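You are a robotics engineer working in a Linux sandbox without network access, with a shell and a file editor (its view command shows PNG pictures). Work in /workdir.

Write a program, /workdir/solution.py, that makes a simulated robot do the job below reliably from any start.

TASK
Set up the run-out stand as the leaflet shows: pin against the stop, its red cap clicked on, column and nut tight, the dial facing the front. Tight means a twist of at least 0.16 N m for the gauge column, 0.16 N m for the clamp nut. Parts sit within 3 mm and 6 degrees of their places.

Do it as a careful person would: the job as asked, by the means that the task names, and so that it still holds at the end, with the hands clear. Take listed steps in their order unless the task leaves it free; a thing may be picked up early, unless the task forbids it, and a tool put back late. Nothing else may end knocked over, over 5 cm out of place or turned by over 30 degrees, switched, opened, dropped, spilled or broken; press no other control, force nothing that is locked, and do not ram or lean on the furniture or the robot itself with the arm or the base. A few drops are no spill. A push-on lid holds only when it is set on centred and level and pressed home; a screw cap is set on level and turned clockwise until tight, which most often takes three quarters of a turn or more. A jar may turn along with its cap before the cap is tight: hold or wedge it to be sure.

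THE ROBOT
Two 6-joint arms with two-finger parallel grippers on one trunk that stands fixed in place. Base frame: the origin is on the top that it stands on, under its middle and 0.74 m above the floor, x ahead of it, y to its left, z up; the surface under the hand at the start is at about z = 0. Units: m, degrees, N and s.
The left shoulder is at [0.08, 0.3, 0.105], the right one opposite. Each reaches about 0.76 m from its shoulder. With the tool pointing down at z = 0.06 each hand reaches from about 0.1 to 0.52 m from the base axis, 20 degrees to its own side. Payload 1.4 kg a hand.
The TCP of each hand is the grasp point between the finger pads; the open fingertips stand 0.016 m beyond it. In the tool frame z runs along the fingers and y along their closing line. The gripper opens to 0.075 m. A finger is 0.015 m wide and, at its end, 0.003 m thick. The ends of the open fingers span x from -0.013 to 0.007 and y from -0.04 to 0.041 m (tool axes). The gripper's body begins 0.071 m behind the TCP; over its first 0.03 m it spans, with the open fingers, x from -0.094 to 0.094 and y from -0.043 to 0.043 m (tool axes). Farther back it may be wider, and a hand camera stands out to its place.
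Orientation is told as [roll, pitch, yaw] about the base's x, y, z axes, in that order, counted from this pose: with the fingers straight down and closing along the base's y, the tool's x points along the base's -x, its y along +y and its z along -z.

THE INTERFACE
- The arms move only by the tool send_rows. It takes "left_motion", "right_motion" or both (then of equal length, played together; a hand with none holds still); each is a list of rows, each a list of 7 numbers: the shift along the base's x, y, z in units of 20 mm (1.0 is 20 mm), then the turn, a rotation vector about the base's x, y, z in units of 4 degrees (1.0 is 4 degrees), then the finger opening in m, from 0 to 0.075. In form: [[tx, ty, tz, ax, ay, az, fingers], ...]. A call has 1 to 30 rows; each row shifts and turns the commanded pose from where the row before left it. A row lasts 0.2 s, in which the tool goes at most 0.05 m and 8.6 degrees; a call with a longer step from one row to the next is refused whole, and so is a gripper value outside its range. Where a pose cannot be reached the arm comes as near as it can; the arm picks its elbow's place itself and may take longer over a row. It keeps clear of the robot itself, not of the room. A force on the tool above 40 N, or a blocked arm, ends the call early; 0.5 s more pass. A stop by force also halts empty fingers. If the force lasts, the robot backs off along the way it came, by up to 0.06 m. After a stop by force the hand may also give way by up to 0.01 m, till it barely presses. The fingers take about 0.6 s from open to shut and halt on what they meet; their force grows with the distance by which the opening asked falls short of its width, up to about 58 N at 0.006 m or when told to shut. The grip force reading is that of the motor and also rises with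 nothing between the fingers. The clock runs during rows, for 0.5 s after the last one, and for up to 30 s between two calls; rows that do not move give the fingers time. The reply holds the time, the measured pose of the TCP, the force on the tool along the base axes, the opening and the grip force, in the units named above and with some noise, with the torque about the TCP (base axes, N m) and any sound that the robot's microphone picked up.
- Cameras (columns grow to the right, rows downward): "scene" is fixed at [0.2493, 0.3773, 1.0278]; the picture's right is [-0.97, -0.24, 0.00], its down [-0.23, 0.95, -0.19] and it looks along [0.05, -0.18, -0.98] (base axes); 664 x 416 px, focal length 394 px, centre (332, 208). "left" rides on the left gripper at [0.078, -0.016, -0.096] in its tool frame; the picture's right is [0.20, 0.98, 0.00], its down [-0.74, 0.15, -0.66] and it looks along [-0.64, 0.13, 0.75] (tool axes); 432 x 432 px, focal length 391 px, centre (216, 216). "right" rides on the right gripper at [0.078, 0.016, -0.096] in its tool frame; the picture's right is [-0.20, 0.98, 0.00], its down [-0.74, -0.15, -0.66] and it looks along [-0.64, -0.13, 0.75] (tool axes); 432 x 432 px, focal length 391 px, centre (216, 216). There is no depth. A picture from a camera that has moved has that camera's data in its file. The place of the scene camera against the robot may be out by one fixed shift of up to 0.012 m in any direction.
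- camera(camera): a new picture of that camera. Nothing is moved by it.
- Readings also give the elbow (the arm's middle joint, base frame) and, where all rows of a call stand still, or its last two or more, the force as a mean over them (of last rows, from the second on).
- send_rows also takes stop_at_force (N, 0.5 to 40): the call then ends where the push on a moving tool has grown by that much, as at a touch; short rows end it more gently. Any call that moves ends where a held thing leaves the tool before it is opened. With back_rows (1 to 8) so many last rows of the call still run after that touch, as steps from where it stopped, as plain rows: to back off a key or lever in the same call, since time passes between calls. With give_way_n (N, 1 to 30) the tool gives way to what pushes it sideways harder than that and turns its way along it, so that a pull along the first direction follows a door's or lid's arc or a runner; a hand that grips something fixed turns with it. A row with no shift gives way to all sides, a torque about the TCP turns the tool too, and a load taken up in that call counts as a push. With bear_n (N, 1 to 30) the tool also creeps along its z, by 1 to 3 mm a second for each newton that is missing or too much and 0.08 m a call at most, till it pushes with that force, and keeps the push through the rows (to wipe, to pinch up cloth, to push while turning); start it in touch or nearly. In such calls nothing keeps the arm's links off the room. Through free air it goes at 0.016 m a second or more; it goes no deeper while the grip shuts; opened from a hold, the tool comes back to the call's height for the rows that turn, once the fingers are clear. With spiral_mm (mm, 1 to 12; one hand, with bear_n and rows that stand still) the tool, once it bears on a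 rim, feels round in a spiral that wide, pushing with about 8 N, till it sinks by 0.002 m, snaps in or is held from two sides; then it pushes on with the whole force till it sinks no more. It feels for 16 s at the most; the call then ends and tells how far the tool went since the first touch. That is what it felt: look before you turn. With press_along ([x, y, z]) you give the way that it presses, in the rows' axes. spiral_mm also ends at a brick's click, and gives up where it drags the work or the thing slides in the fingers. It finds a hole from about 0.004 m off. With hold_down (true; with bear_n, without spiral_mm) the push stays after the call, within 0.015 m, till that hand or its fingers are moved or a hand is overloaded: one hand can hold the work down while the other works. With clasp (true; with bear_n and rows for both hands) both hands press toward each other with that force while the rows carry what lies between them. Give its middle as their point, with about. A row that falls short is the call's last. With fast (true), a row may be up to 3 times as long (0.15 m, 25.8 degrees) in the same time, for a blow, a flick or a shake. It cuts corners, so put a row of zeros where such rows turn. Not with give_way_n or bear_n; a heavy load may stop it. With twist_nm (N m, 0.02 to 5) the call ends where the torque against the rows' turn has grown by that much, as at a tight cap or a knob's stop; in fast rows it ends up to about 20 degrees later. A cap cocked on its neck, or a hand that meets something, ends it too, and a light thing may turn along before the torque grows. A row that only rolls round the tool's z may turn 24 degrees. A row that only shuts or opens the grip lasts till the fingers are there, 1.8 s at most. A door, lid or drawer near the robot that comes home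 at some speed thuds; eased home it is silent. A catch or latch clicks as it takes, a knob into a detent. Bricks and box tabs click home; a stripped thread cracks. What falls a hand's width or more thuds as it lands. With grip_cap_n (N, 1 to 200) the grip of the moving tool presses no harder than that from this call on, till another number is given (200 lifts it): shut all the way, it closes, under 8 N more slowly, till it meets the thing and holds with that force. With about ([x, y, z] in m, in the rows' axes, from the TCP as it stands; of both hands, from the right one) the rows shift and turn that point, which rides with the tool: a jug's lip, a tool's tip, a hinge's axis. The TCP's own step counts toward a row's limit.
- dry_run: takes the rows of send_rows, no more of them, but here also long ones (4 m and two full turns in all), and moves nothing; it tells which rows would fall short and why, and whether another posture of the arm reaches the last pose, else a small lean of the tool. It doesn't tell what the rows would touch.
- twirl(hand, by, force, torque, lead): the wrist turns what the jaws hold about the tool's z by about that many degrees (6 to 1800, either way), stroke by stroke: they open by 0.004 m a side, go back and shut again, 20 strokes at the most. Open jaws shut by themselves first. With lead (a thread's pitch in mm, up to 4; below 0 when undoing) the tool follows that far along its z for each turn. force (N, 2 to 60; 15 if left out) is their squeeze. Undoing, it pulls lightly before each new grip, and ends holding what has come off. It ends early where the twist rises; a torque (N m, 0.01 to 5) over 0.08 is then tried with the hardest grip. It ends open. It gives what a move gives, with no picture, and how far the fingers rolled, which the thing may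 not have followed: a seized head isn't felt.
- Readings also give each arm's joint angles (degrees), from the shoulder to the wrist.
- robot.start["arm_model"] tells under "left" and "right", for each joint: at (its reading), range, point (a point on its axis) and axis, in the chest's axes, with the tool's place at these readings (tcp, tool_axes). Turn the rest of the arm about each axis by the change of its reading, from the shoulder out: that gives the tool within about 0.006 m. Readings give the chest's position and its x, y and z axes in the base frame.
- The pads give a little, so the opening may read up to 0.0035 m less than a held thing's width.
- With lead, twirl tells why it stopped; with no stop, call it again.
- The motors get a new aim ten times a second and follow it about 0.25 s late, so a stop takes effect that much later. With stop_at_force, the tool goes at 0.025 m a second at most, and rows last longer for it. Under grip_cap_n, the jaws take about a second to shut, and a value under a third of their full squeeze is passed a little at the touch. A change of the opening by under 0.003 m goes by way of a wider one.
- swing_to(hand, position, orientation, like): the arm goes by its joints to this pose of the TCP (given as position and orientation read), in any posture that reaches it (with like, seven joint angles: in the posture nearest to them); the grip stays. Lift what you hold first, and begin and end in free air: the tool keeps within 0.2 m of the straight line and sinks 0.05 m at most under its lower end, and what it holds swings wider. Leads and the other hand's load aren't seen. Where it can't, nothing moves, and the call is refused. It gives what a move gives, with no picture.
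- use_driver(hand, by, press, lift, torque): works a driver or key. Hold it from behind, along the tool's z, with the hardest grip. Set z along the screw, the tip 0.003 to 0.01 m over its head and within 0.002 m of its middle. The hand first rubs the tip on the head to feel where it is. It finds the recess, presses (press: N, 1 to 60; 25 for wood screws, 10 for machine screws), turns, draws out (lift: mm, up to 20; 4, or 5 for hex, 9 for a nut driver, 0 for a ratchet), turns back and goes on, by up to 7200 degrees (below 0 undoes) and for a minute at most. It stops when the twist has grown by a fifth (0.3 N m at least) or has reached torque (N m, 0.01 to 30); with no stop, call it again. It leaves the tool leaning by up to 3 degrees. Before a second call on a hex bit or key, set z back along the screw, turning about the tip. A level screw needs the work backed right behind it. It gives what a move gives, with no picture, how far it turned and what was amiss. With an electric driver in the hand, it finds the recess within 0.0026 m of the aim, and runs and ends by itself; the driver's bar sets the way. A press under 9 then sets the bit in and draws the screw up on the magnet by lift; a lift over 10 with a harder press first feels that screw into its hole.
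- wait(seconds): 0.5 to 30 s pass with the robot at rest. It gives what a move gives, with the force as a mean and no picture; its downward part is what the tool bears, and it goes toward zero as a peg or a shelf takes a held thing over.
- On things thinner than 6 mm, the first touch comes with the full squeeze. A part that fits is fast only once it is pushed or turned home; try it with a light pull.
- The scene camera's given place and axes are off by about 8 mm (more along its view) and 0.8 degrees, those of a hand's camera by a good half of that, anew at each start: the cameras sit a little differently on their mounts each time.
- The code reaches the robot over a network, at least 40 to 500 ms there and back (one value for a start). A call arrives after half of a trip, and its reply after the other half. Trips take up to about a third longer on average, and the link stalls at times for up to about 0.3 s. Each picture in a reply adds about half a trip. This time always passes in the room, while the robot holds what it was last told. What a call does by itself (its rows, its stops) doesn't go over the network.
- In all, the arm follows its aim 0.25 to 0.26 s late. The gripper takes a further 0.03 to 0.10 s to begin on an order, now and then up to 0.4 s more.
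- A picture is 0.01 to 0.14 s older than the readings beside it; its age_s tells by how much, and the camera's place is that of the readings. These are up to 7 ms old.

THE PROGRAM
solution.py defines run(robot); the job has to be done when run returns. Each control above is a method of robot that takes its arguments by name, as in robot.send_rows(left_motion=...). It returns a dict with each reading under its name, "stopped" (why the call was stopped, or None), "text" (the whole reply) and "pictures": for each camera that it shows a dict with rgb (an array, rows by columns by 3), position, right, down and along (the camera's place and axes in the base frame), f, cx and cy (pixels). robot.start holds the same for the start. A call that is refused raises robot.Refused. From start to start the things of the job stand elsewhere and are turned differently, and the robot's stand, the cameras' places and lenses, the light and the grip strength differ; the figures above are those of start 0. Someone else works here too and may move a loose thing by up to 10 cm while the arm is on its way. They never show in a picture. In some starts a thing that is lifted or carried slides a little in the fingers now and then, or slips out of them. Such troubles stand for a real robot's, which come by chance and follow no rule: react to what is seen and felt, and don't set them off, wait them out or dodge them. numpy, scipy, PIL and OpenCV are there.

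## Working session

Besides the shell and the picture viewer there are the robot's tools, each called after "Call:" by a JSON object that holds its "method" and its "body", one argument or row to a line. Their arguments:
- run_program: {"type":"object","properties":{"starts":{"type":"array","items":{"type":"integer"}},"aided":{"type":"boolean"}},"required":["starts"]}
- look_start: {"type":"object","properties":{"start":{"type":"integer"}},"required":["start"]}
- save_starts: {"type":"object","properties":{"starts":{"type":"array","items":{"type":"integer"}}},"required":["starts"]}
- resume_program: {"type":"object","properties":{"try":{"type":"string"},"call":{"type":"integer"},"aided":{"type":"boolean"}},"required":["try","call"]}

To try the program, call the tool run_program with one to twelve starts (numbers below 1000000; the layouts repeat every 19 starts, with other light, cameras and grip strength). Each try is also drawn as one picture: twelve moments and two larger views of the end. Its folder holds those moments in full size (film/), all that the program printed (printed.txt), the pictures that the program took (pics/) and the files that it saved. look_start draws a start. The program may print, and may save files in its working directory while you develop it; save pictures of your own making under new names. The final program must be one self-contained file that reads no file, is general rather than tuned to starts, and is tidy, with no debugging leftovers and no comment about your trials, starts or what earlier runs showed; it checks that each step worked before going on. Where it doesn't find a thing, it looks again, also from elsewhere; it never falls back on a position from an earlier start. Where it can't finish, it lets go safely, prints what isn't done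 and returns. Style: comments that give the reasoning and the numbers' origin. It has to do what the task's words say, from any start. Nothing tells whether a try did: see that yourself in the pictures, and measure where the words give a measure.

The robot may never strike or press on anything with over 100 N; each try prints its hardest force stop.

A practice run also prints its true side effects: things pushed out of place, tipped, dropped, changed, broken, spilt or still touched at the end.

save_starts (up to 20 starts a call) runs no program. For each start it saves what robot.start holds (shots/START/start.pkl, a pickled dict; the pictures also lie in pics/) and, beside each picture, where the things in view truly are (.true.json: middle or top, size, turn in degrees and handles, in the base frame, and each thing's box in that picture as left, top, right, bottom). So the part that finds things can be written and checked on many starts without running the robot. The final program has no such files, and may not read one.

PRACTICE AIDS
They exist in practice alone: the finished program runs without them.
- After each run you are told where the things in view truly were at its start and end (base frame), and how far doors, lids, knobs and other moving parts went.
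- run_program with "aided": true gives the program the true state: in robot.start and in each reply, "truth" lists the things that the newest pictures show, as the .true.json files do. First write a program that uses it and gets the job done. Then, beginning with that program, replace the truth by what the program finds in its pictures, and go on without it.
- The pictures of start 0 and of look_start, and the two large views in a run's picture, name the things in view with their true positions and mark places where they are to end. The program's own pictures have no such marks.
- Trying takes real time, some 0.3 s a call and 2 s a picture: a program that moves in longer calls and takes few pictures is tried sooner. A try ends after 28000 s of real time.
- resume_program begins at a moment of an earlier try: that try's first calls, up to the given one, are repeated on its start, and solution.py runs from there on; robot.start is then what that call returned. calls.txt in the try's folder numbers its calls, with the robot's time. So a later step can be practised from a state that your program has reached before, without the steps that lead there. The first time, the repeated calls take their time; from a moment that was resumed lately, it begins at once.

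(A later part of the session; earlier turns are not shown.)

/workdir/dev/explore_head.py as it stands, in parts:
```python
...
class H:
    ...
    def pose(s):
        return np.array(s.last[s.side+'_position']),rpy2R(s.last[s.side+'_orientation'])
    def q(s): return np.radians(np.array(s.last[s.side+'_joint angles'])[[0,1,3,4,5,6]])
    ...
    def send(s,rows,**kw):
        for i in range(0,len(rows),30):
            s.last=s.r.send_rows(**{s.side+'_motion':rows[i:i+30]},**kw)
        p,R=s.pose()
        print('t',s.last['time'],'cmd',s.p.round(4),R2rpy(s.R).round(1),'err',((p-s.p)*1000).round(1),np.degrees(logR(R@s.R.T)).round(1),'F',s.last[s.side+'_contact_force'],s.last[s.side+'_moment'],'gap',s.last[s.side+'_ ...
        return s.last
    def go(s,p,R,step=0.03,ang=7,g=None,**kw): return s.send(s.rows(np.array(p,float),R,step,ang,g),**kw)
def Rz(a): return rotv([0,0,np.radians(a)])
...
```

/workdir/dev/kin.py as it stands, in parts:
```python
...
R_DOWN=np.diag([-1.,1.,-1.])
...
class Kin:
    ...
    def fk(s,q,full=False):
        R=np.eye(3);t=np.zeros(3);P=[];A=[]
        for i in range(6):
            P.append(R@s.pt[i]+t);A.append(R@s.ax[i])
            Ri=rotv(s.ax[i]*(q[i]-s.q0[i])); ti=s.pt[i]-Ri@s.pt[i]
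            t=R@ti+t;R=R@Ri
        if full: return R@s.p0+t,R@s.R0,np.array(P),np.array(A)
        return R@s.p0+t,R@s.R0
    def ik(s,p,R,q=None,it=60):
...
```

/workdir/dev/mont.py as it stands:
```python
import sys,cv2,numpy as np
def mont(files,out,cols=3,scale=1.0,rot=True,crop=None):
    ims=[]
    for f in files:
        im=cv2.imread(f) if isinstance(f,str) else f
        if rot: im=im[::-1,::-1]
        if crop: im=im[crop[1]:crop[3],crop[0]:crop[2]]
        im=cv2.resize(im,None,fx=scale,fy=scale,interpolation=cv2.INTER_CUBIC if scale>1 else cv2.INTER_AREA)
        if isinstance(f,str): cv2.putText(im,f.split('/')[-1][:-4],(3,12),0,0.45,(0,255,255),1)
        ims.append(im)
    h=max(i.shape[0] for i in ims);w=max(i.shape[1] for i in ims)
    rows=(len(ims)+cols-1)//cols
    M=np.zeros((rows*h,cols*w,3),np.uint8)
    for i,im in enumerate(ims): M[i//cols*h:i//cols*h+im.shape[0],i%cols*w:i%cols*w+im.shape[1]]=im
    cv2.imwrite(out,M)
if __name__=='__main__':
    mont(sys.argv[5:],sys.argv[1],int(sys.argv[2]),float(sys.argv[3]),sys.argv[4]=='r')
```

```bash
cd /workdir; cat > dev/vis.py <<'E'
import cv2
import numpy as np
from scipy.spatial.transform import Rotation

MM = 0.001
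X, Y, Z = np.eye(3)


def unit(v):
    v = np.asarray(v, float)
    return v / np.linalg.norm(v, axis=-1, keepdims=True)


def turn(rotvec):
    return cv2.Rodrigues(np.asarray(rotvec, float))[0]


def rotvec(R):
    return Rotation.from_matrix(R).as_rotvec()


def about(axis, degrees):
    return turn(np.radians(degrees) * np.asarray(axis, float))


def frame(R=None, p=(0, 0, 0)):
    T = np.eye(4)
    T[:3, 3] = p
    if R is not None:
        T[:3, :3] = R
    return T


def inv(T):
    return frame(T[:3, :3].T, -T[:3, :3].T @ T[:3, 3])


def apply(T, points):
    return np.asarray(points, float) @ T[:3, :3].T + T[:3, 3]


def nudge(T, step):
    """T after a small shift and turn (six numbers) in its own axes."""
    return T @ frame(turn(step[3:]), step[:3])


def offset(A, B):
    """The six numbers that nudge A into B."""
    D = inv(A) @ B
    return np.r_[D[:3, 3], rotvec(D[:3, :3])]


class Shape:
    PLANES = 14

    def __init__(self, spacing=2.0):
        self.spacing = spacing
        self.rows = np.zeros((0, 10))     # point, tangent, point that must be in view, weight
        self.cones = np.zeros((0, 9))     # point on the axis, axis, radius, slope, weight
        self.solids = np.zeros((0, self.PLANES, 4))
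        self.corners = []

    def _edges(self, points, tangents, seen, weight):
        rows = np.c_[points * MM, tangents, seen * MM, np.full(len(points), weight)]
        self.rows = np.r_[self.rows, rows]

    def line(self, a, b, lift=(0, 0, 0), weight=1.0):
        a, b = np.array(a, float), np.array(b, float)
        n = max(1, round(np.linalg.norm(b - a) / self.spacing))
        points = a + (b - a) * ((np.arange(n) + 0.5) / n)[:, None]
        self._edges(points, np.tile(unit(b - a), (n, 1)), points + lift, weight)
        return self

    def loop(self, points, lift=(0, 0, 0), weight=1.0):
        for a, b in zip(points, np.roll(points, -1, 0)):
            self.line(a, b, lift, weight)
        return self

    def ring(self, centre, radius, axis=Z, lift=0.0, weight=1.0):
        u = unit(np.cross(axis, [0.6, 0.48, 0.64]))
        v = np.cross(axis, u)
        n = max(16, round(2 * np.pi * radius / self.spacing))
        a = np.arange(n)[:, None] * 2 * np.pi / n
        points = np.asarray(centre) + radius * (np.cos(a) * u + np.sin(a) * v)
        self._edges(points, np.cos(a) * v - np.sin(a) * u, points + lift * np.asarray(axis), weight)
        return self

    def solid(self, points):
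        from scipy.spatial import ConvexHull
        points = np.asarray(points, float) * MM
        planes = np.unique(ConvexHull(points).equations.round(6), axis=0)
        assert len(planes)<=self.PLANES,len(planes)
        planes = planes[np.arange(self.PLANES) % len(planes)]
        self.solids = np.r_[self.solids, planes[None]]
        self.corners.append(points)
        return self

    def prism(self, outline, along, edges=True):
        near = np.asarray(outline, float)
        far = near + along
        if edges:
            self.loop(near).loop(far)
            for a, b in zip(near, far):
                self.line(a, b)
        return self.solid(np.r_[near, far])

    def box(self, low, high, edges=True):
        (x0, y0, z0), (x1, y1, z1) = low, high
        return self.prism([(x0, y0, z0), (x1, y0, z0), (x1, y1, z0), (x0, y1, z0)], (0, 0, z1 - z0), edges)

    def round(self, foot, r0, height, r1=None, axis=Z, rings=(1, 1), weight=1.0):
        """A cylinder or cone with its two rims and the outline of its side."""
        foot, axis = np.asarray(foot, float), np.asarray(axis, float)
        r1 = r0 if r1 is None else r1
        ends = ((foot, r0), (foot + height * axis, r1))
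        for (centre, radius), wanted in zip(ends, rings):
            if wanted:
                self.ring(centre, radius, axis, weight=wanted * weight)
        n = max(1, round(height / self.spacing))
        for s in (np.arange(n) + 0.5) / n:
            row = np.r_[(foot + s * height * axis) * MM, axis, (r0 + s * (r1 - r0)) * MM, (r1 - r0) / height, weight]
            self.cones = np.r_[self.cones, row[None]]
        u = unit(np.cross(axis, [0.6, 0.48, 0.64]))
        a = np.arange(12)[:, None] * np.pi / 6
        spokes = np.cos(a) * u + np.sin(a) * np.cross(axis, u)
        return self.solid(np.concatenate([centre + radius * spokes for centre, radius in ends]))

    def hides(self, points, eye, shrink=0.0002):
        """Which points this shape hides from the eye (all in its own frame)."""
        normals, offsets = self.solids[..., :3], self.solids[..., 3] + shrink
        start = np.einsum('spk,nk->nsp', normals, points) + offsets
        end = normals @ eye + offsets
        with np.errstate(divide='ignore', invalid='ignore'):
            t = start / (start - end)
        enter = np.where(start > 0, np.where(end < 0, t, 2.0), 0.0).max(2)
        leave = np.where((end > 0) & (start <= 0), t, 1.0).min(2)
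        return (enter < leave).any(1)

    def outline(self, eye):
        """Points, tangents and weights of the edges that an eye at this place sees."""
        rows = [self.rows]
        if len(self.cones):
            centre, axis = self.cones[:, :3], self.cones[:, 3:6]
            radius, slope, weight = self.cones[:, 6:].T[:, :, None]
            up = ((eye - centre) * axis).sum(1, keepdims=True)
            out = eye - centre - up * axis
            cos = (radius + slope * up) / np.linalg.norm(out, axis=1, keepdims=True)
            real = abs(cos[:, 0]) < 1
            for side in (-1, 1):
                spoke = cos * unit(out) + side * np.sqrt(np.maximum(0, 1 - cos ** 2)) * np.cross(axis, unit(out))
                points = centre + radius * spoke
                rows.append(np.c_[points, unit(axis + slope * spoke), points, weight][real])
        rows = np.concatenate(rows)
        rows = rows[~self.hides(rows[:, 6:9], eye)]
        return rows[:, :3], rows[:, 3:6], rows[:, 9]


class Img:
    def __init__(self, pic):
        self.rgb = pic['rgb']
        self.f, self.centre = pic['f'], np.array([pic['cx'] - 0.5, pic['cy'] - 0.5])
        self.size = np.array(self.rgb.shape[1::-1])
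        R = np.array([pic['right'], pic['down'], pic['along']]).T
        self.T = frame(Rotation.from_matrix(R).as_matrix(), pic['position'])
        self.tone = cv2.GaussianBlur(np.log(self.rgb.astype(np.float32) + 25), (0, 0), 0.7)
        self.free = np.ones(self.rgb.shape[:2], np.uint8)

    def pixels(self, points):
        return self.f * points[..., :2] / points[..., 2:] + self.centre

    def trace(self, shape, pose):
        """pose: shape in camera frame"""
        P, T, w = shape.outline(inv(pose)[:3, 3])
        C, D = apply(pose, P), T @ pose[:3, :3].T
        ok = C[:, 2] > 0.02
        P, C, D, w = P[ok], C[ok], D[ok], w[ok]
        uv = self.pixels(C)
        d = D[:, :2] - C[:, :2] / C[:, 2:] * D[:, 2:]
        length = np.linalg.norm(d, axis=1)
        n = d[:, ::-1] * [1, -1] / (length[:, None] + 1e-9)
        ok = (uv > 3).all(1) & (uv < self.size - 4).all(1) & (length > 0.2)
        ok[ok] = self.free[uv[ok, 1].round().astype(int), uv[ok, 0].round().astype(int)] > 0
        return P[ok], uv[ok], n[ok], w[ok] * np.minimum(1, length[ok])

    def profile(self, uv, n, reach):
        """Edge strength across each point, at half-pixel steps."""
        steps = np.arange(-reach - 1, reach + 1.1, 0.5)
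        total = 0
        for side in (-1.5, 0, 1.5):
            at = (uv + side * n[:, ::-1] * [1, -1])[:, None] + steps[:, None] * n[:, None]
            total = total + cv2.remap(self.tone, at.astype(np.float32), None, cv2.INTER_LINEAR, borderMode=cv2.BORDER_REPLICATE)
        g = (total[:, 2:] - total[:, :-2]) / 3
        grey = g.mean(2, keepdims=True)
        strength = np.sqrt(grey[..., 0] ** 2 + 4 * ((g - grey) ** 2).mean(2))
        return steps[1:-1], strength

    def edges(self, uv, n, reach, keep=3):
        steps, s = self.profile(uv, n, reach)
        a, b, c = s[:, :-2], s[:, 1:-1], s[:, 2:]
        peak = np.where((b >= a) & (b > c), b, 0)
        where = steps[1:-1] + 0.25 * (a - c) / np.minimum(a - 2 * b + c, -1e-6)
        best = np.argsort(-peak, 1)[:, :keep]
        peak, where = np.take_along_axis(peak, best, 1), np.take_along_axis(where, best, 1)
        return np.where(peak > 0, where, 99.0), peak ** 2 / (peak ** 2 + 0.04 ** 2)


def pull(img, shape, pose, reach):
    """Normal equations for the six numbers that nudge the shape onto the edges."""
    P, uv, n, w = img.trace(shape, pose)
    if len(P) < 5:
        return np.zeros((6, 6)), np.zeros(6), 0.0, 0
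    where, strength = img.edges(uv, n, np.ceil(reach))
    like = strength * np.exp(-0.5 * (where / (0.45 * reach)) ** 2)
    share = like / (like.sum(1, keepdims=True) + 0.1)
    weight = share.sum(1) * w
    miss = (share * where).sum(1) / (share.sum(1) + 1e-9)
    C = apply(pose, P)
    g = img.f / C[:, 2:] * np.c_[n, -(n * C[:, :2]).sum(1) / C[:, 2]] @ pose[:3, :3]
    J = np.c_[g, np.cross(P, g)]
    hit = (strength * np.exp(-0.5 * (where / 1.2) ** 2)).max(1)
    return (J.T * weight) @ J, J.T @ (weight * miss), (hit * w).sum() / w.sum(), len(P)


def draw(img, shape, pose, canvas=None, k=2, col=(0, 255, 255)):
    if canvas is None:
        canvas = cv2.resize(np.ascontiguousarray(img.rgb[..., ::-1]), None, fx=k, fy=k, interpolation=cv2.INTER_CUBIC)
    P, uv, n, w = img.trace(shape, pose)
    for u in uv:
        cv2.circle(canvas, tuple((((u + 0.5) * k - 0.5) * 8).round().astype(int)), 6, col, -1, cv2.LINE_AA, 3)
    return canvas
E
cat > dev/fing0.py <<'E'
import pickle,sys,cv2,numpy as np
sys.path.insert(0,'/workdir/dev')
from mont import mont
D=pickle.load(open('/workdir/runs/008_start1/log.pkl','rb'))
L=D['log']
mont([np.clip(l['pic']['rgb'][...,::-1]*1.5,0,255).astype(np.uint8) for l in L[:5]]+[pickle.load(open('/workdir/runs/008_start15/log.pkl','rb'))['log'][1]['pic']['rgb'][...,::-1]],'/workdir/tmp/a.png',3,1.2,False)
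print([l['gap'] for l in L[:6]])
from vis import *
for l in L[:2]:
    im=Img(l['pic']);print(inv(frame(l['pose'][1],l['pose'][0]))@im.T)
E
python3 dev/fing0.py
```

```text
[0.0751, 0.0498, 0.0302, 0.0151, 0.0005, 0.0745]
[[ 2.02941401e-01 -7.37740690e-01 -6.43858262e-01  7.84537859e-02]
 [ 9.79190852e-01  1.53067378e-01  1.33250338e-01 -1.60545652e-02]
 [ 2.49499629e-04 -6.57502130e-01  7.53452644e-01 -9.59622552e-02]
 [ 0.00000000e+00  0.00000000e+00  0.00000000e+00  1.00000000e+00]]
[[ 2.04113257e-01 -7.38237806e-01 -6.42917351e-01  7.80514662e-02]
 [ 9.78947252e-01  1.54082217e-01  1.33869143e-01 -1.60639449e-02]
 [ 2.34868284e-04 -6.56706641e-01  7.54146095e-01 -9.62073193e-02]
 [ 0.00000000e+00  0.00000000e+00  0.00000000e+00  1.00000000e+00]]
```

View /workdir/tmp/a.png

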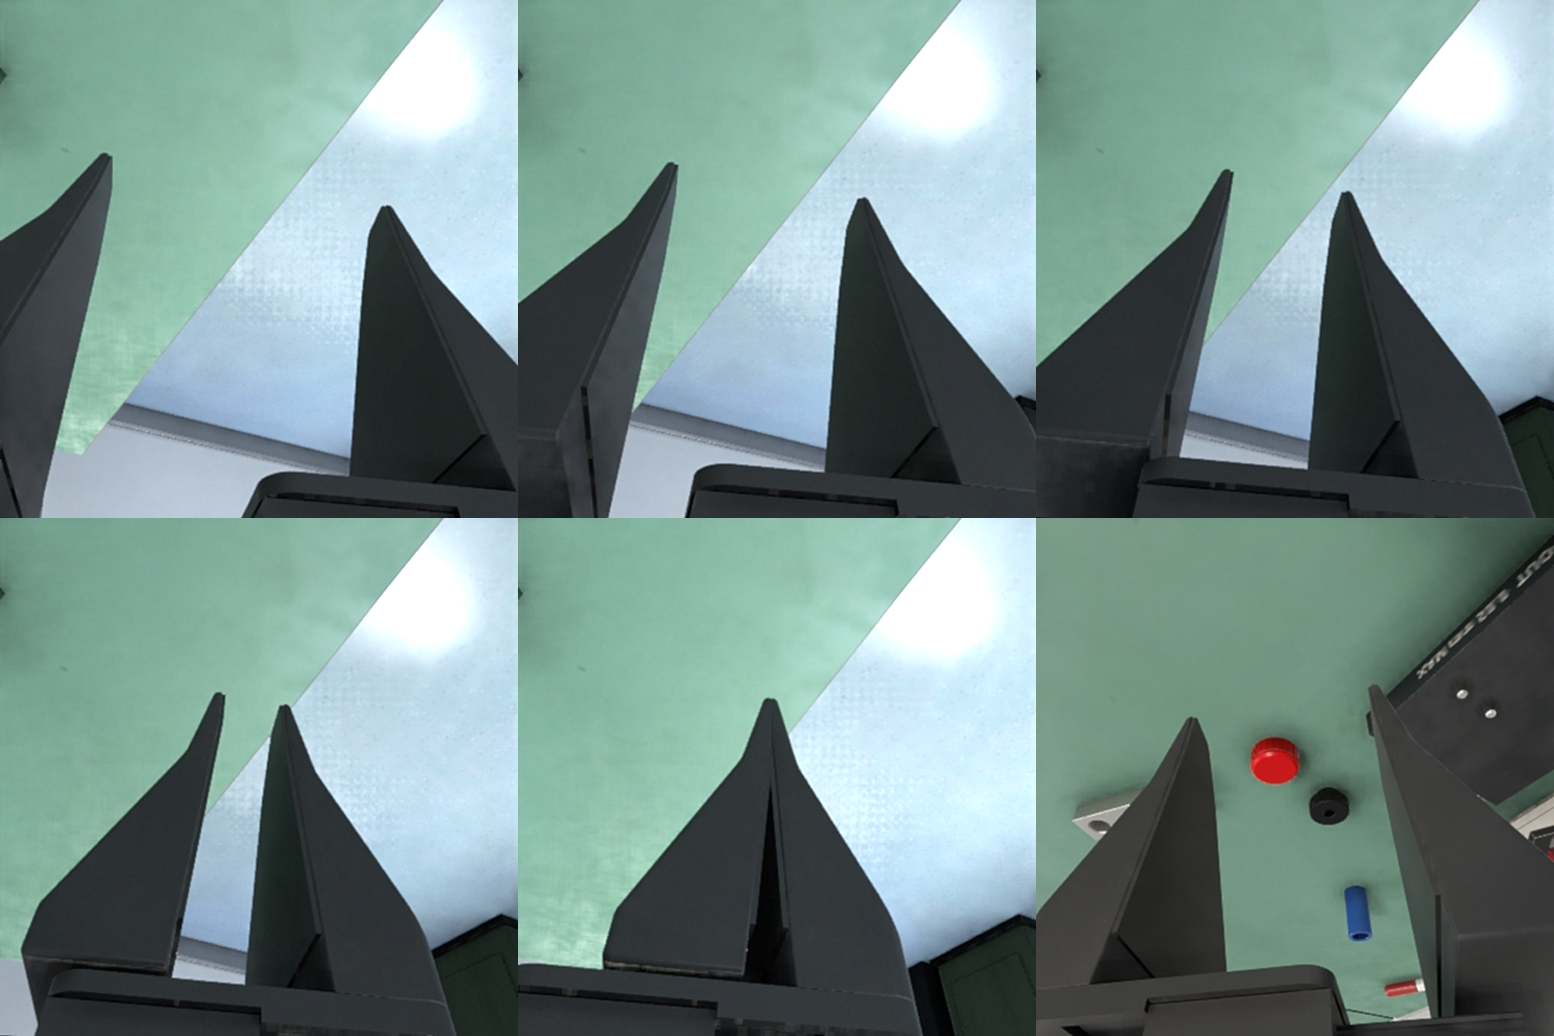

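```bash
cd /workdir; cat > dev/basefit.py <<'E'
import pickle,sys,cv2,numpy as np,time
sys.path.insert(0,'/workdir/dev')
from mont import mont
from vis import *
G0=dict(H=22,W=104,D=66,sx=-83,sy=-34,sw=8.5,sc=1.5,vx=45,vy=-34,vd=12,dr=3,dh=8,ry=6,rr=5.5,cy=42,cr=4,ch=9,vc=0)
def base(g):
    s=Shape(4);H=g['H']
    s.box((-g['W'],-g['D'],0),(g['W'],g['D'],H));s.spacing=1.5
    w=g['sw'];s.loop(np.array([(g['sx']+a*w,g['sy']+b*w,H-g['sc']) for a,b in((-1,-1),(1,-1),(1,1),(-1,1))]),(0,0,g['sc']))
    s.ring((0,g['ry'],H-g['sc']),g['rr'],lift=g['sc'])
    for a in(-1,1):
        for b in(-1,1): s.ring((g['vc']+a*g['vx'],g['vy']+b*g['vd'],H+g['dh']-1.5),g['dr'])
    s.ring((0,g['cy'],H+g['ch']-1.5),g['cr'])
    return s
def mask(im,side):
    m=np.ones((432,432),np.uint8)
    for poly in ([(0,185),(35,160),(85,115),(104,125),(100,175),(45,432),(0,432)],[(200,432),(208,385),(282,385),(296,190),(320,160),(432,280),(432,432)]):
        p=np.array(poly)
        if side=='right': p[:,0]=431-p[:,0]
        cv2.fillPoly(m,[p],0)
    m[385:]=0
    im.free=cv2.erode(m,np.ones((15,15)))
def fit(im,s,pose,reaches=(8,6,4,3,2,2,2)):
    for r in reaches:
        H,b,sc,n=pull(im,s,pose,r)
        step=np.linalg.solve(H+np.diag([1/0.01**2]*3+[1/0.05**2]*3),b)
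        pose=nudge(pose,step)
    return pose,sc,n,H
def coarse(im,s,pose,R=45):
    P,uv,n,w=im.trace(s,pose)
    t=cv2.GaussianBlur(im.tone,(0,0),2).mean(2);gx=cv2.Sobel(t,-1,1,0)/8*im.free;gy=cv2.Sobel(t,-1,0,1)/8*im.free
    out=[]
    for rot in (-4,-2,0,2,4):
      A=about(Z,rot)[:2,:2];u0=(uv-im.centre)@A.T+im.centre;n0=n@A.T
      sh=np.stack(np.meshgrid(np.arange(-R,R+1,3),np.arange(-R,R+1,3)),-1).reshape(-1,2)
      at=(u0[None]+sh[:,None]).astype(np.float32)
      v=abs(cv2.remap(gx,at,None,cv2.INTER_LINEAR)*n0[:,0]+cv2.remap(gy,at,None,cv2.INTER_LINEAR)*n0[:,1])
      sc=np.minimum(v,0.05).mean(1);i=sc.argmax()
      out.append((sc[i],frame(turn([-sh[i,1]/im.f,sh[i,0]/im.f,0])@about(Z,rot))@pose))
    return [o[1] for o in sorted(out,key=lambda o:-o[0])]
if __name__=='__main__':
  s=base(G0)
  for st in sys.argv[1:]:
    D=pickle.load(open(f'/workdir/runs/{st}/log.pkl','rb'));B=D['B']
    TB=frame(about(Z,B['yaw']),[*B['centre'][:2],0]);res=[];ims=[]
    for l in D['log']:
        if l['name']!='base': continue
        im=Img(l['pic']);mask(im,D['side'])
        p0=inv(im.T)@TB
        pose,sc,n,H=max((fit(im,s,p) for p in coarse(im,s,p0)[:3]),key=lambda r:r[1])
        res.append((pose,sc,n,H));ims.append(draw(im,s,pose))
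    print(st,[round(r[1],2) for r in res])
    pickle.dump(res,open(f'/workdir/tmp/{st}_fit.pkl','wb'))
    mont(ims[:4],'/workdir/tmp/a.png',2,0.85,True)
E
time python3 dev/basefit.py 008_start15 008_start9 008_start1 | sed 's/np.float64//g'
```

```text
008_start15 [(0.71), (0.68), (0.67), (0.58), (0.64), (0.67), (0.54), (0.66), (0.68), (0.57), (0.66), (0.64), (0.59), (0.68), (0.67), (0.6), (0.71), (0.69), (0.66), (0.69), (0.69), (0.66), (0.68), (0.72), (0.63), (0.74), (0.68), (0.67), (0.64), (0.76), (0.7), (0.67), (0.7), (0.7), (0.68), (0.67), (0.69), (0.73), (0.68), (0.68), (0.69), (0.65), (0.74), (0.65), (0.68)]
008_start9 [(0.58), (0.53), (0.68), (0.67), (0.61), (0.67), (0.66), (0.55), (0.65), (0.65), (0.67), (0.56), (0.49), (0.72), (0.7), (0.46), (0.75), (0.68), (0.63), (0.54), (0.59), (0.67), (0.65), (0.6), (0.61), (0.53), (0.69), (0.65), (0.7), (0.64), (0.66), (0.65), (0.39), (0.68), (0.67), (0.42), (0.51), (0.7), (0.51), (0.56), (0.61), (0.68), (0.67), (0.62), (0.64)]
008_start1 [(0.69), (0.57), (0.42), (0.59), (0.46), (0.47), (0.48), (0.56), (0.67), (0.41), (0.46), (0.41), (0.42), (0.51), (0.42), (0.65), (0.56), (0.65), (0.61), (0.42), (0.73), (0.53), (0.45), (0.54), (0.44), (0.5), (0.49), (0.49), (0.45), (0.46), (0.41), (0.71), (0.68), (0.7), (0.52), (0.6), (0.51), (0.47), (0.5), (0.5), (0.44), (0.67), (0.69), (0.71), (0.56)]
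real	0m15.802s
user	0m16.259s
sys	0m1.668s
```

View /workdir/tmp/a.png

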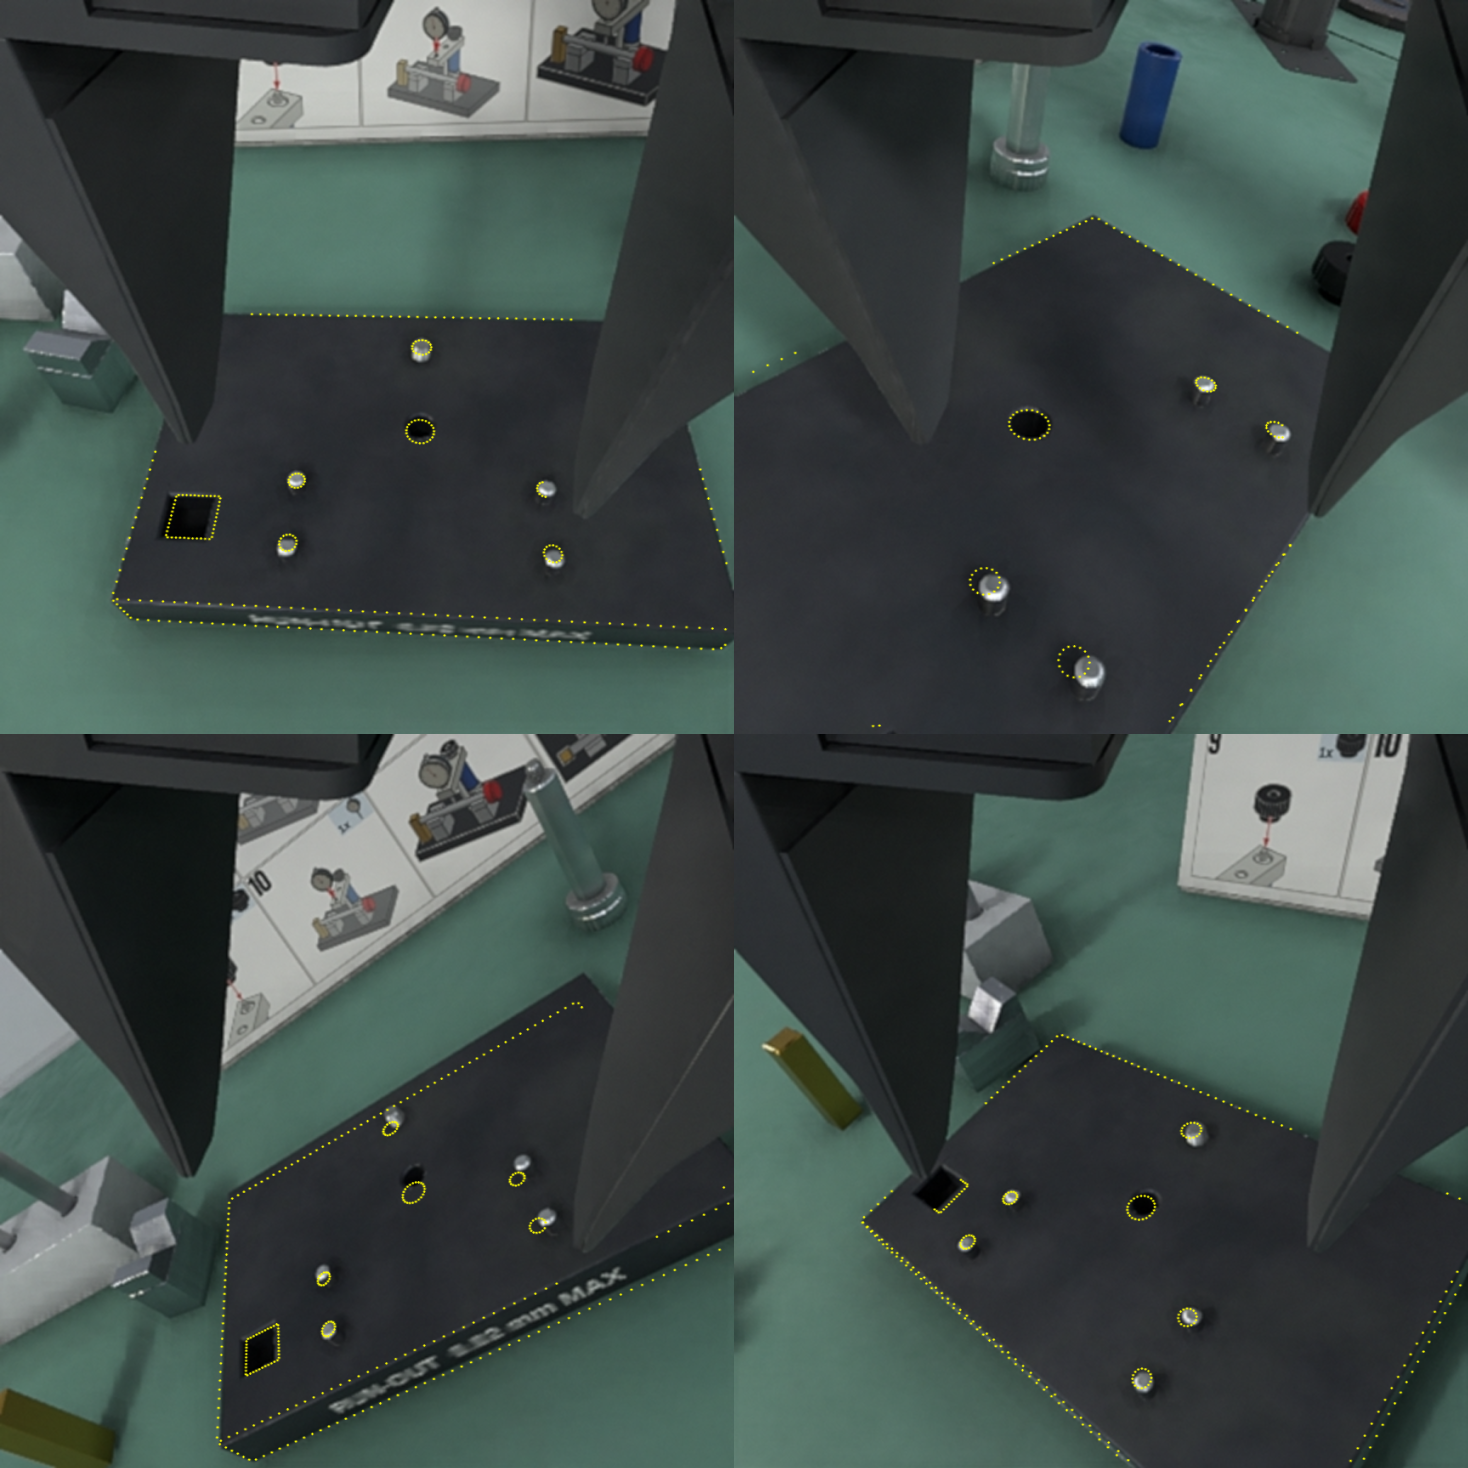

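```bash
cd /workdir; cat > dev/ba.py <<'E'
from vis import *
def geo_ba(build,g,keys,items,reaches=(5,4,3,3,2,2,2,1.5,1.5),gsig=2.0,verbose=True):
    """items: list of dict(im,pose,prior(6x6 info),pose0)"""
    g=dict(g);g0=dict(g);eps=1e-3;K=len(keys)
    for reach in reaches:
        s=build(g);sp=[build({**g,k:g[k]+eps}) for k in keys]
        A=np.eye(K)/gsig**2;bb=np.array([g0[k]-g[k] for k in keys])/gsig**2;back=[];tot=[]
        for it in items:
            im,pose=it['im'],it['pose']
            P,uv,n,w=im.trace(s,pose)
            if len(P)<10: continue
            cols=[]
            for s2 in sp:
                u2=im.trace(s2,pose)[1]
                if len(u2)!=len(uv): break
                cols.append(((u2-uv)*n).sum(1)/eps)
            if len(cols)<K: continue
            Jg=np.array(cols).T
            where,strength=im.edges(uv,n,np.ceil(reach))
            like=strength*np.exp(-0.5*(where/(0.45*reach))**2);share=like/(like.sum(1,keepdims=True)+0.1)
            wt=share.sum(1)*w;miss=(share*where).sum(1)/(share.sum(1)+1e-9)
            C=apply(pose,P);gg=im.f/C[:,2:]*np.c_[n,-(n*C[:,:2]).sum(1)/C[:,2]]@pose[:3,:3];J=np.c_[gg,np.cross(P,gg)]
            pr=it.get('prior',np.diag([1/0.01**2]*3+[1/0.05**2]*3))
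            H=(J.T*wt)@J+pr;b=J.T@(wt*miss)
            if 'pose0' in it: b=b+pr@offset(pose,it['pose0'])
            Bm=(J.T*wt)@Jg;Hi=np.linalg.inv(H)
            A+=(Jg.T*wt)@Jg-Bm.T@Hi@Bm;bb+=Jg.T@(wt*miss)-Bm.T@Hi@b;back.append((it,Hi,b,Bm))
            it['score']=((strength*np.exp(-0.5*(where/1.2)**2)).max(1)*w).sum()/w.sum();tot.append(it['score'])
        d=np.linalg.solve(A,bb)
        for k,x in zip(keys,d): g[k]+=x
        for it,Hi,b,Bm in back: it['pose']=nudge(it['pose'],Hi@(b-Bm@d))
    if verbose: print(len(tot),round(float(np.mean(tot)),3),{k:round(float(g[k]),2) for k in keys})
    return g
E
cat > dev/t1.py <<'E'
from basefit import *
from ba import geo_ba
items=[]
for st in ['008_start15','008_start9','008_start1']:
    D=pickle.load(open(f'/workdir/runs/{st}/log.pkl','rb'));F=pickle.load(open(f'/workdir/tmp/{st}_fit.pkl','rb'))
    for l,f in zip([l for l in D['log'] if l['name']=='base'],F):
        if f[1]>0.64:
            im=Img(l['pic']);mask(im,D['side']);items.append(dict(im=im,pose=f[0]))
keys=[k for k in G0 if k not in('W','D','sc')]
g=geo_ba(base,G0,keys,items[::2],(8,8,6,5,4,3,3,2,2,2,2,2))
g=geo_ba(base,g,keys,items,(6,4,3,3,2,2,2,2,2,2))
pickle.dump(g,open('/workdir/tmp/gbase.pkl','wb'))
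mont([draw(it['im'],base(g),it['pose']) for it in items[3::17][:4]],'/workdir/tmp/a.png',2,0.85,True)
E
cd dev; time python3 t1.py
```

```text
35 0.867 {'H': 18.95, 'sx': -85.43, 'sy': -33.53, 'sw': 8.32, 'vx': 45.34, 'vy': -33.74, 'vd': 13.06, 'dr': 3.05, 'dh': 8.24, 'ry': 8.7, 'rr': 5.0, 'cy': 44.56, 'cr': 4.09, 'ch': 7.1, 'vc': -0.01}
72 0.853 {'H': 19.02, 'sx': -85.41, 'sy': -33.55, 'sw': 8.28, 'vx': 45.32, 'vy': -33.78, 'vd': 13.06, 'dr': 3.05, 'dh': 8.31, 'ry': 8.67, 'rr': 5.01, 'cy': 44.55, 'cr': 4.1, 'ch': 7.08, 'vc': -0.04}
real	0m13.034s
user	0m11.924s
sys	0m1.344s
```

```bash
cd /workdir/dev; python3 - <<'E'
s=open('vis.py').read()
s=s.replace("cv2.GaussianBlur(np.log(self.rgb.astype(np.float32) + 25), (0, 0), 0.7)","cv2.GaussianBlur(self.rgb.astype(np.float32), (0, 0), 0.7)")
s=s.replace("        return steps[1:-1], strength\n","        return steps[1:-1], strength, total[:, 1:-1].mean(2) / 3 + 25\n")
s=s.replace("steps, s = self.profile","steps, s, level = self.profile").replace("peak = np.where((b >= a) & (b > c), b, 0)","peak = np.where((b >= a) & (b > c), b / level[:, 1:-1], 0)")
open('vis.py','w').write(s)
s=open('basefit.py').read()
s=s.replace("t=cv2.GaussianBlur(im.tone,(0,0),2)","t=cv2.GaussianBlur(np.log(im.tone+25),(0,0),2)")
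s=s.replace("def base(g)","G0.update({'H': 19.02, 'sx': -85, 'sy': -33.55, 'sw': 8.28, 'vx': 45, 'vy': -33.6, 'vd': 13.0, 'dr': 3.05, 'dh': 8.31, 'ry': 8.6, 'rr': 5.01, 'cy': 44.4, 'cr': 4.1, 'ch': 7.08, 'vc': 0})\ndef base(g)")
open('basefit.py','w').write(s)
E
python3 basefit.py 008_start15 008_start9 008_start1 >/dev/null; python3 t1.py
cat > t2.py <<'E'
from basefit import *
from kin import Kin
from scipy.optimize import least_squares
g=pickle.load(open('/workdir/tmp/gbase.pkl','rb'));s=base(g)
np.set_printoptions(precision=2,suppress=True,linewidth=170)
ALL={}
for st in ['008_start15','008_start9','008_start1']:
    D=pickle.load(open(f'/workdir/runs/{st}/log.pkl','rb'));F=pickle.load(open(f'/workdir/tmp/{st}_fit.pkl','rb'))
    k=Kin(D['start'],D['side']);B=D['B'];LL=[l for l in D['log'] if l['name']=='base']
    TB=frame(about(Z,B['yaw']),[*B['centre'][:2],0]);obs=[]
    for i,(l,f) in enumerate(zip(LL,F)):
        im=Img(l['pic']);mask(im,D['side']);pose,sc,n,H=fit(im,s,f[0],(3,2,2,2))
        p,R=k.fk(l['q']);Tr=frame(l['pose'][1],l['pose'][0])
        if sc>0.75 and i>0: obs.append(dict(q=l['q'],dq=l['q']-LL[i-1]['q'],pose=pose,H=H,mount=inv(Tr)@im.T,fkerr=offset(frame(R,p),Tr),cam=im.T))
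    print(st,len(obs),'fkerr',np.std([o['fkerr'] for o in obs],0)*1000)
    e=np.array([offset(o['cam'],TB@inv(o['pose'])) for o in obs]);print(' raw mean',e.mean(0)*([1000]*3+[57.3]*3),'sd',e.std(0)*([1000]*3+[57.3]*3))
    print(' pnp sd',np.median([np.sqrt(np.diag(np.linalg.inv(o['H']))) for o in obs],0)*0.7*([1000]*3+[57.3]*3))
    ALL[st]=(D['start'],D['side'],TB,obs)
pickle.dump(ALL,open('/workdir/tmp/obs.pkl','wb'))
E
python3 t2.py
```

```text
45 0.854 {'H': 19.07, 'sx': -85.66, 'sy': -33.53, 'sw': 8.55, 'vx': 45.33, 'vy': -33.71, 'vd': 13.05, 'dr': 2.92, 'dh': 8.28, 'ry': 8.71, 'rr': 5.13, 'cy': 44.48, 'cr': 3.97, 'ch': 7.18, 'vc': -0.07}
0 nan {'H': 19.07, 'sx': -85.66, 'sy': -33.53, 'sw': 8.55, 'vx': 45.33, 'vy': -33.71, 'vd': 13.05, 'dr': 2.92, 'dh': 8.28, 'ry': 8.71, 'rr': 5.13, 'cy': 44.48, 'cr': 3.97, 'ch': 7.18, 'vc': -0.07}
008_start15 44 fkerr [0.21 0.18 0.21 0.94 0.89 0.87]
 raw mean [ 6.02  2.5   1.45  0.53 -1.9  -0.1 ] sd [2.52 2.53 1.91 1.15 0.77 0.69]
 pnp sd [0.07 0.09 0.14 0.09 0.09 0.06]
008_start9 30 fkerr [0.19 0.19 0.17 1.02 0.91 1.03]
 raw mean [ -5.48 -15.06   5.95  -3.42   1.48  -1.45] sd [7.14 3.32 2.02 0.57 1.72 1.25]
 pnp sd [0.1  0.08 0.15 0.09 0.08 0.06]
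008_start1 13 fkerr [0.2  0.15 0.16 0.72 1.06 0.97]
 raw mean [ 3.96  1.29 10.07  2.42  0.98  4.19] sd [3.33 4.58 1.4  1.14 0.9  1.23]
 pnp sd [0.08 0.11 0.16 0.09 0.09 0.06]
numpy/_core/fromnumeric.py:3860: RuntimeWarning: Mean of empty slice.
  return _methods._mean(a, axis=axis, dtype=dtype,
numpy/_core/_methods.py:144: RuntimeWarning: invalid value encountered in scalar divide
  ret = ret.dtype.type(ret / rcount)
```

```bash
cd /workdir/dev; sed -i 's/eps=1e-3/eps=1e-5/' ba.py; cat > t3.py <<'E'
from basefit import *
from kin import Kin
from scipy.optimize import least_squares
np.set_printoptions(precision=2,suppress=True,linewidth=170)
U=np.array([1000]*3+[57.3]*3)
MASS=np.array([0,1.2,0.9,0.4,0.35,0.7])
def gravity(k,q):
    p,R,P,A=k.fk(q,True)
    com=np.array([P[0],(P[1]+P[2])/2,(P[2]+P[3])/2,(P[3]+P[4])/2,P[5],p-0.085*R[:,2]])
    return np.array([sum(A[j]@np.cross(com[i]-P[j],[0,0,-9.81*MASS[i]]) for i in range(j,6)) for j in range(6)])
def nominal(side):
    sg=1 if side=='left' else -1
    al=unit([-0.6435,0.1335*sg,0.7538]);rt=unit([0.2034*sg,0.979,0]);rt=unit(rt-al*(rt@al))
    return frame(np.array([rt,np.cross(al,rt),al]).T,[0.0782,-0.016*sg,-0.096])
def model(x,k,o,side,use):
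    q=o['q']+x[:6]
    tau=o['tau']
    if 'sag' in use: q=q+x[18:24]*tau
    if 'bl' in use: q=q+x[24:30]*np.sign(o['dq'])
    if 'sg' in use: q=q+x[30:36]*np.tanh(tau/0.05)
    if 'gain' in use: q=q+x[36:42]*(o['q']-k.q0)
    p,R=k.fk(q)
    return nudge(frame(R,p)@nominal(side),x[6:12])
SIG=np.r_[[0.03]*6,[0.003]*3,[0.008]*3,[0.0005,0.0005,0.003,0.001,0.001,0.006],[0.03]*6,[0.02]*6,[0.02]*6,[0.03]*6]
def solve(k,side,TB,obs,use):
    for o in obs: o['tau']=gravity(k,o['q'])
    def errs(x):
        T=nudge(TB,x[12:18]);return np.array([offset(model(x,k,o,side,use),T@inv(o['pose'])) for o in obs])
    r=least_squares(lambda x:np.r_[(errs(x)/([0.0006]*3+[0.003]*3)).ravel(),x/SIG],np.zeros(len(SIG)),loss='soft_l1',f_scale=2,x_scale=SIG,max_nfev=12)
    return r.x,errs(r.x)
if __name__=='__main__':
  ALL=pickle.load(open('/workdir/tmp/obs.pkl','rb'));g=pickle.load(open('/workdir/tmp/gbase.pkl','rb'));s=base(g)
  for st,(start,side,TB,obs) in ALL.items():
    k=Kin(start,side);x,e=solve(k,side,TB,obs,['sag'])
    D=pickle.load(open(f'/workdir/runs/{st}/log.pkl','rb'));LL=[l for l in D['log'] if l['name']=='base'];obs=[];F=[]
    for i,l in enumerate(LL):
        im=Img(l['pic']);mask(im,side);o=dict(q=l['q'],dq=l['q']-LL[i-1]['q'],tau=gravity(k,l['q']),l={a:b for a,b in l.items() if a!='pic'})
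        p0=inv(model(x,k,o,side,['sag']))@nudge(TB,x[12:18])
        f=max((fit(im,s,p) for p in [p0]+coarse(im,s,p0,15)[:2]),key=lambda r:r[1]);F.append(f);o['pose']=f[0];o['H']=f[3]
        if f[1]>0.72 and i>0: obs.append(o)
    pickle.dump(F,open(f'/workdir/tmp/{st}_fit.pkl','wb'));ALL[st]=(start,side,TB,obs)
    print(st,len(obs))
    for use in [[],['sag'],['sag','bl'],['sag','sg'],['sag','gain'],['sag','bl','sg','gain']]:
        x,e=solve(k,side,TB,obs,use);print('  ',use,e.std(0)*U)
    print('  off',np.degrees(x[:6]),'mount',x[6:12]*U,'base',x[12:18]*U)
    for i,n in enumerate(['sag','bl','sg','gain']): print('  ',n,np.degrees(x[18+6*i:24+6*i]))
  pickle.dump(ALL,open('/workdir/tmp/obs.pkl','wb'))
E
time python3 t3.py
```

```text
008_start15 44
   [] [1.11 1.19 0.64 0.27 0.21 0.19]
   ['sag'] [1.1  1.36 0.65 0.27 0.22 0.18]
   ['sag', 'bl'] [0.9  1.24 0.51 0.24 0.21 0.16]
   ['sag', 'sg'] [0.99 1.26 0.53 0.26 0.21 0.19]
   ['sag', 'gain'] [0.97 1.26 0.52 0.25 0.21 0.17]
   ['sag', 'bl', 'sg', 'gain'] [0.84 1.25 0.49 0.24 0.2  0.15]
  off [-0.34  0.91 -2.29  1.73  1.09  0.99] mount [ 3.52  3.58 -2.55 -0.25 -0.11 -0.21] base [-0.43 -4.91  3.71  0.02  0.23 -0.23]
   sag [ 0.   -0.05  0.55 -0.07 -0.38  1.36]
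   bl [-0.09 -0.09 -0.06 -0.07 -0.09 -0.06]
   sg [-0.    0.4  -0.97 -0.02  0.11 -0.02]
   gain [0.17 1.21 0.59 0.2  0.42 0.13]
008_start9 41
   [] [0.88 0.67 0.69 0.16 0.24 0.19]
   ['sag'] [0.88 0.67 0.6  0.17 0.24 0.19]
   ['sag', 'bl'] [0.85 0.62 0.59 0.16 0.23 0.16]
   ['sag', 'sg'] [0.86 0.68 0.58 0.16 0.25 0.18]
   ['sag', 'gain'] [0.8  0.63 0.64 0.16 0.21 0.17]
   ['sag', 'bl', 'sg', 'gain'] [0.79 0.58 0.59 0.15 0.22 0.14]
  off [ 1.97  1.89 -0.5  -2.98  2.52  2.85] mount [-1.53 -5.79  0.86  0.21  0.03 -0.07] base [-0.64 10.08  5.04 -0.24 -0.08 -1.64]
   sag [-0.   -0.5   0.21  0.48  1.09 -0.29]
   bl [-0.09 -0.02 -0.   -0.03 -0.09 -0.05]
   sg [ 0.    0.1  -0.22 -0.13 -0.01  0.08]
   gain [ 0.2   3.42 -0.35 -0.14  1.25 -0.11]
008_start1 39
   [] [0.96 0.73 0.48 0.19 0.25 0.15]
   ['sag'] [1.   1.03 0.73 0.2  0.27 0.17]
   ['sag', 'bl'] [0.88 0.67 0.48 0.17 0.25 0.14]
   ['sag', 'sg'] [0.91 0.67 0.46 0.16 0.26 0.15]
   ['sag', 'gain'] [2.77 3.3  2.42 0.39 0.3  0.23]
   ['sag', 'bl', 'sg', 'gain'] [0.85 0.79 0.53 0.19 0.25 0.16]
  off [ 0.45  3.56 -4.22  5.32  2.42 -3.27] mount [ 2.12  1.38  7.14 -0.51  0.25  0.32] base [  3.25 -11.67  11.94   0.25  -0.08  -0.05]
   sag [-0.   -0.61  0.58 -0.46 -0.85  0.2 ]
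   bl [-0.06 -0.05  0.01 -0.05 -0.07 -0.01]
   sg [ 0.    1.23 -1.03 -0.02 -0.2   0.16]
   gain [-0.12  3.97  0.88 -0.24 -0.44 -0.08]
real	2m50.302s
user	3m12.800s
sys	0m0.244s
```

```bash
cd /workdir
cat dev/kin.py dev/explore_head.py > solution.py; cat >> solution.py <<'E'
def run(robot):
    import sys,io
    out=open('log.txt','w');old=sys.stdout;sys.stdout=io.StringIO()
    h=H(robot,'left');np.set_printoptions(precision=2,suppress=True,linewidth=170)
    def rep(tag):
        p,R=h.pose();qc,_=h.k.ik(h.p,h.R,h.q());qm,_=h.k.ik(p,R,h.q())
        print(tag,h.last['time'],(p-h.p)*1000,np.degrees(qm-qc),h.last['left_contact_force'],file=out)
    R=Rz(-20)@R_DOWN
    h.go([0.25,0.35,0.13],R);rep('go')
    p=np.array([0.3,0.2,0.1])
    h.go(p,R);rep('go')
    for s in (0.5,0.5,1,2,4):
        h.last=robot.wait(seconds=s);rep('wait')
    for d in ([1,0,0],[0,1,0],[0,0,1],[-3,-3,-3]):
        p=p+np.array(d)*0.001;h.go(p,R);rep('step%s'%d)
        for s in (1,3): h.last=robot.wait(seconds=s);rep('wait')
    for k in range(3):
        h.go(p+[0.03*(-1)**k,0.03,0.03],Rz(10*(-1)**k)@R)
        rows=h.rows(p,R)
        for a in (5,-4,3,-2.2,1.5,-1,0.5,0):
            qc,_=h.k.ik(p,R,h.q());pp,RR=h.k.fk(qc+np.radians(a*0.25)*np.array([1,1,-1,1,1,1]))
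            rows+=h.rows(pp,RR)
        h.send(rows);rep('dither');h.last=robot.wait(seconds=1);rep('wait')
    h.go(p+[0,0,0.03],R);h.last=robot.wait(seconds=3);rep('up')
    h.go(p,R,step=0.002);rep('slowdown')
    h.last=robot.wait(seconds=1);rep('wait')
    p=np.array([0.3,0.2,0.055]);h.go(p,R);h.last=robot.wait(seconds=3);rep('hover')
    h.go(p-[0,0,0.03],R,step=0.002,g=0.0,stop_at_force=4);rep('touch');print(h.last['stopped'],h.pose()[0],file=out)
    h.p,h.R=h.pose()
    h.last=robot.wait(seconds=2);rep('wait')
    for i in range(5):
        h.go(h.p-[0,0,0.003],h.R);rep('push');
    h.last=robot.wait(seconds=3);rep('wait');print(h.last['text'],file=out)
    h.go(h.p+[0,0,0.05],h.R);rep('up')
    out.close();sys.stdout=old
E
```

```text
(no output)
```

Call:
{"method": "run_program", "body": {
  "starts": [1]
}}

```text
start 1: the program ran to its end; ended at 82 s after 43 calls; force stops 0; side effects: none; picture: runs/009_start1/film.png
truly, at the start (base frame, m): stand base middle [0.304, 0.226, 0.016], turned -132.0 degrees; vee block middle [0.438, 0.302, 0.02], turned -143.0 degrees; vee block middle [0.29, 0.451, 0.02], turned -84.0 degrees; end stop middle [0.417, 0.392, 0.031], turned -128.0 degrees; stepped test pin middle [0.523, 0.309, 0.083], turned -135.0 degrees; guide rod middle [0.561, 0.347, 0.065], turned -135.0 degrees; height sleeve middle [0.241, -0.025, 0.025], turned -153.0 degrees; gauge arm middle [0.031, 0.122, 0.008], turned 100.0 degrees; dial gauge middle [0.611, 0.396, 0.061], turned -123.0 degrees; turning cap middle [0.116, 0.044, 0.009], turned -108.0 degrees; gauge column middle [0.311, 0.04, 0.045], turned -113.0 degrees; clamp nut middle [0.164, 0.109, 0.01], turned -122.0 degrees; marker pen middle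 [0.262, -0.346, 0.009], turned -165.0 degrees; leaflet middle [0.509, -0.039, 0.133], turned -130.0 degrees
truly, at the end (base frame, m): stand base middle [0.304, 0.226, 0.016], turned -132.0 degrees; vee block middle [0.438, 0.302, 0.02], turned -143.0 degrees; vee block middle [0.29, 0.451, 0.02], turned -84.0 degrees; end stop middle [0.417, 0.392, 0.031], turned -128.0 degrees; stepped test pin middle [0.523, 0.309, 0.083], turned -135.0 degrees; guide rod middle [0.561, 0.347, 0.065], turned -135.0 degrees; height sleeve middle [0.241, -0.025, 0.025], turned -153.0 degrees; gauge arm middle [0.031, 0.122, 0.008], turned 100.0 degrees; dial gauge middle [0.611, 0.396, 0.061], turned -123.0 degrees; turning cap middle [0.116, 0.044, 0.009], turned -108.0 degrees; gauge column middle [0.311, 0.04, 0.045], turned -113.0 degrees; clamp nut middle [0.164, 0.109, 0.01], turned -122.0 degrees; marker pen middle [0.262, -0.346, 0.009], turned -165.0 degrees; gauge holder middle [0.567, 0.352, 0.023], turned -135.0 degrees; leaflet middle [0.509, -0.039, 0.133], turned -130.0 degrees
```

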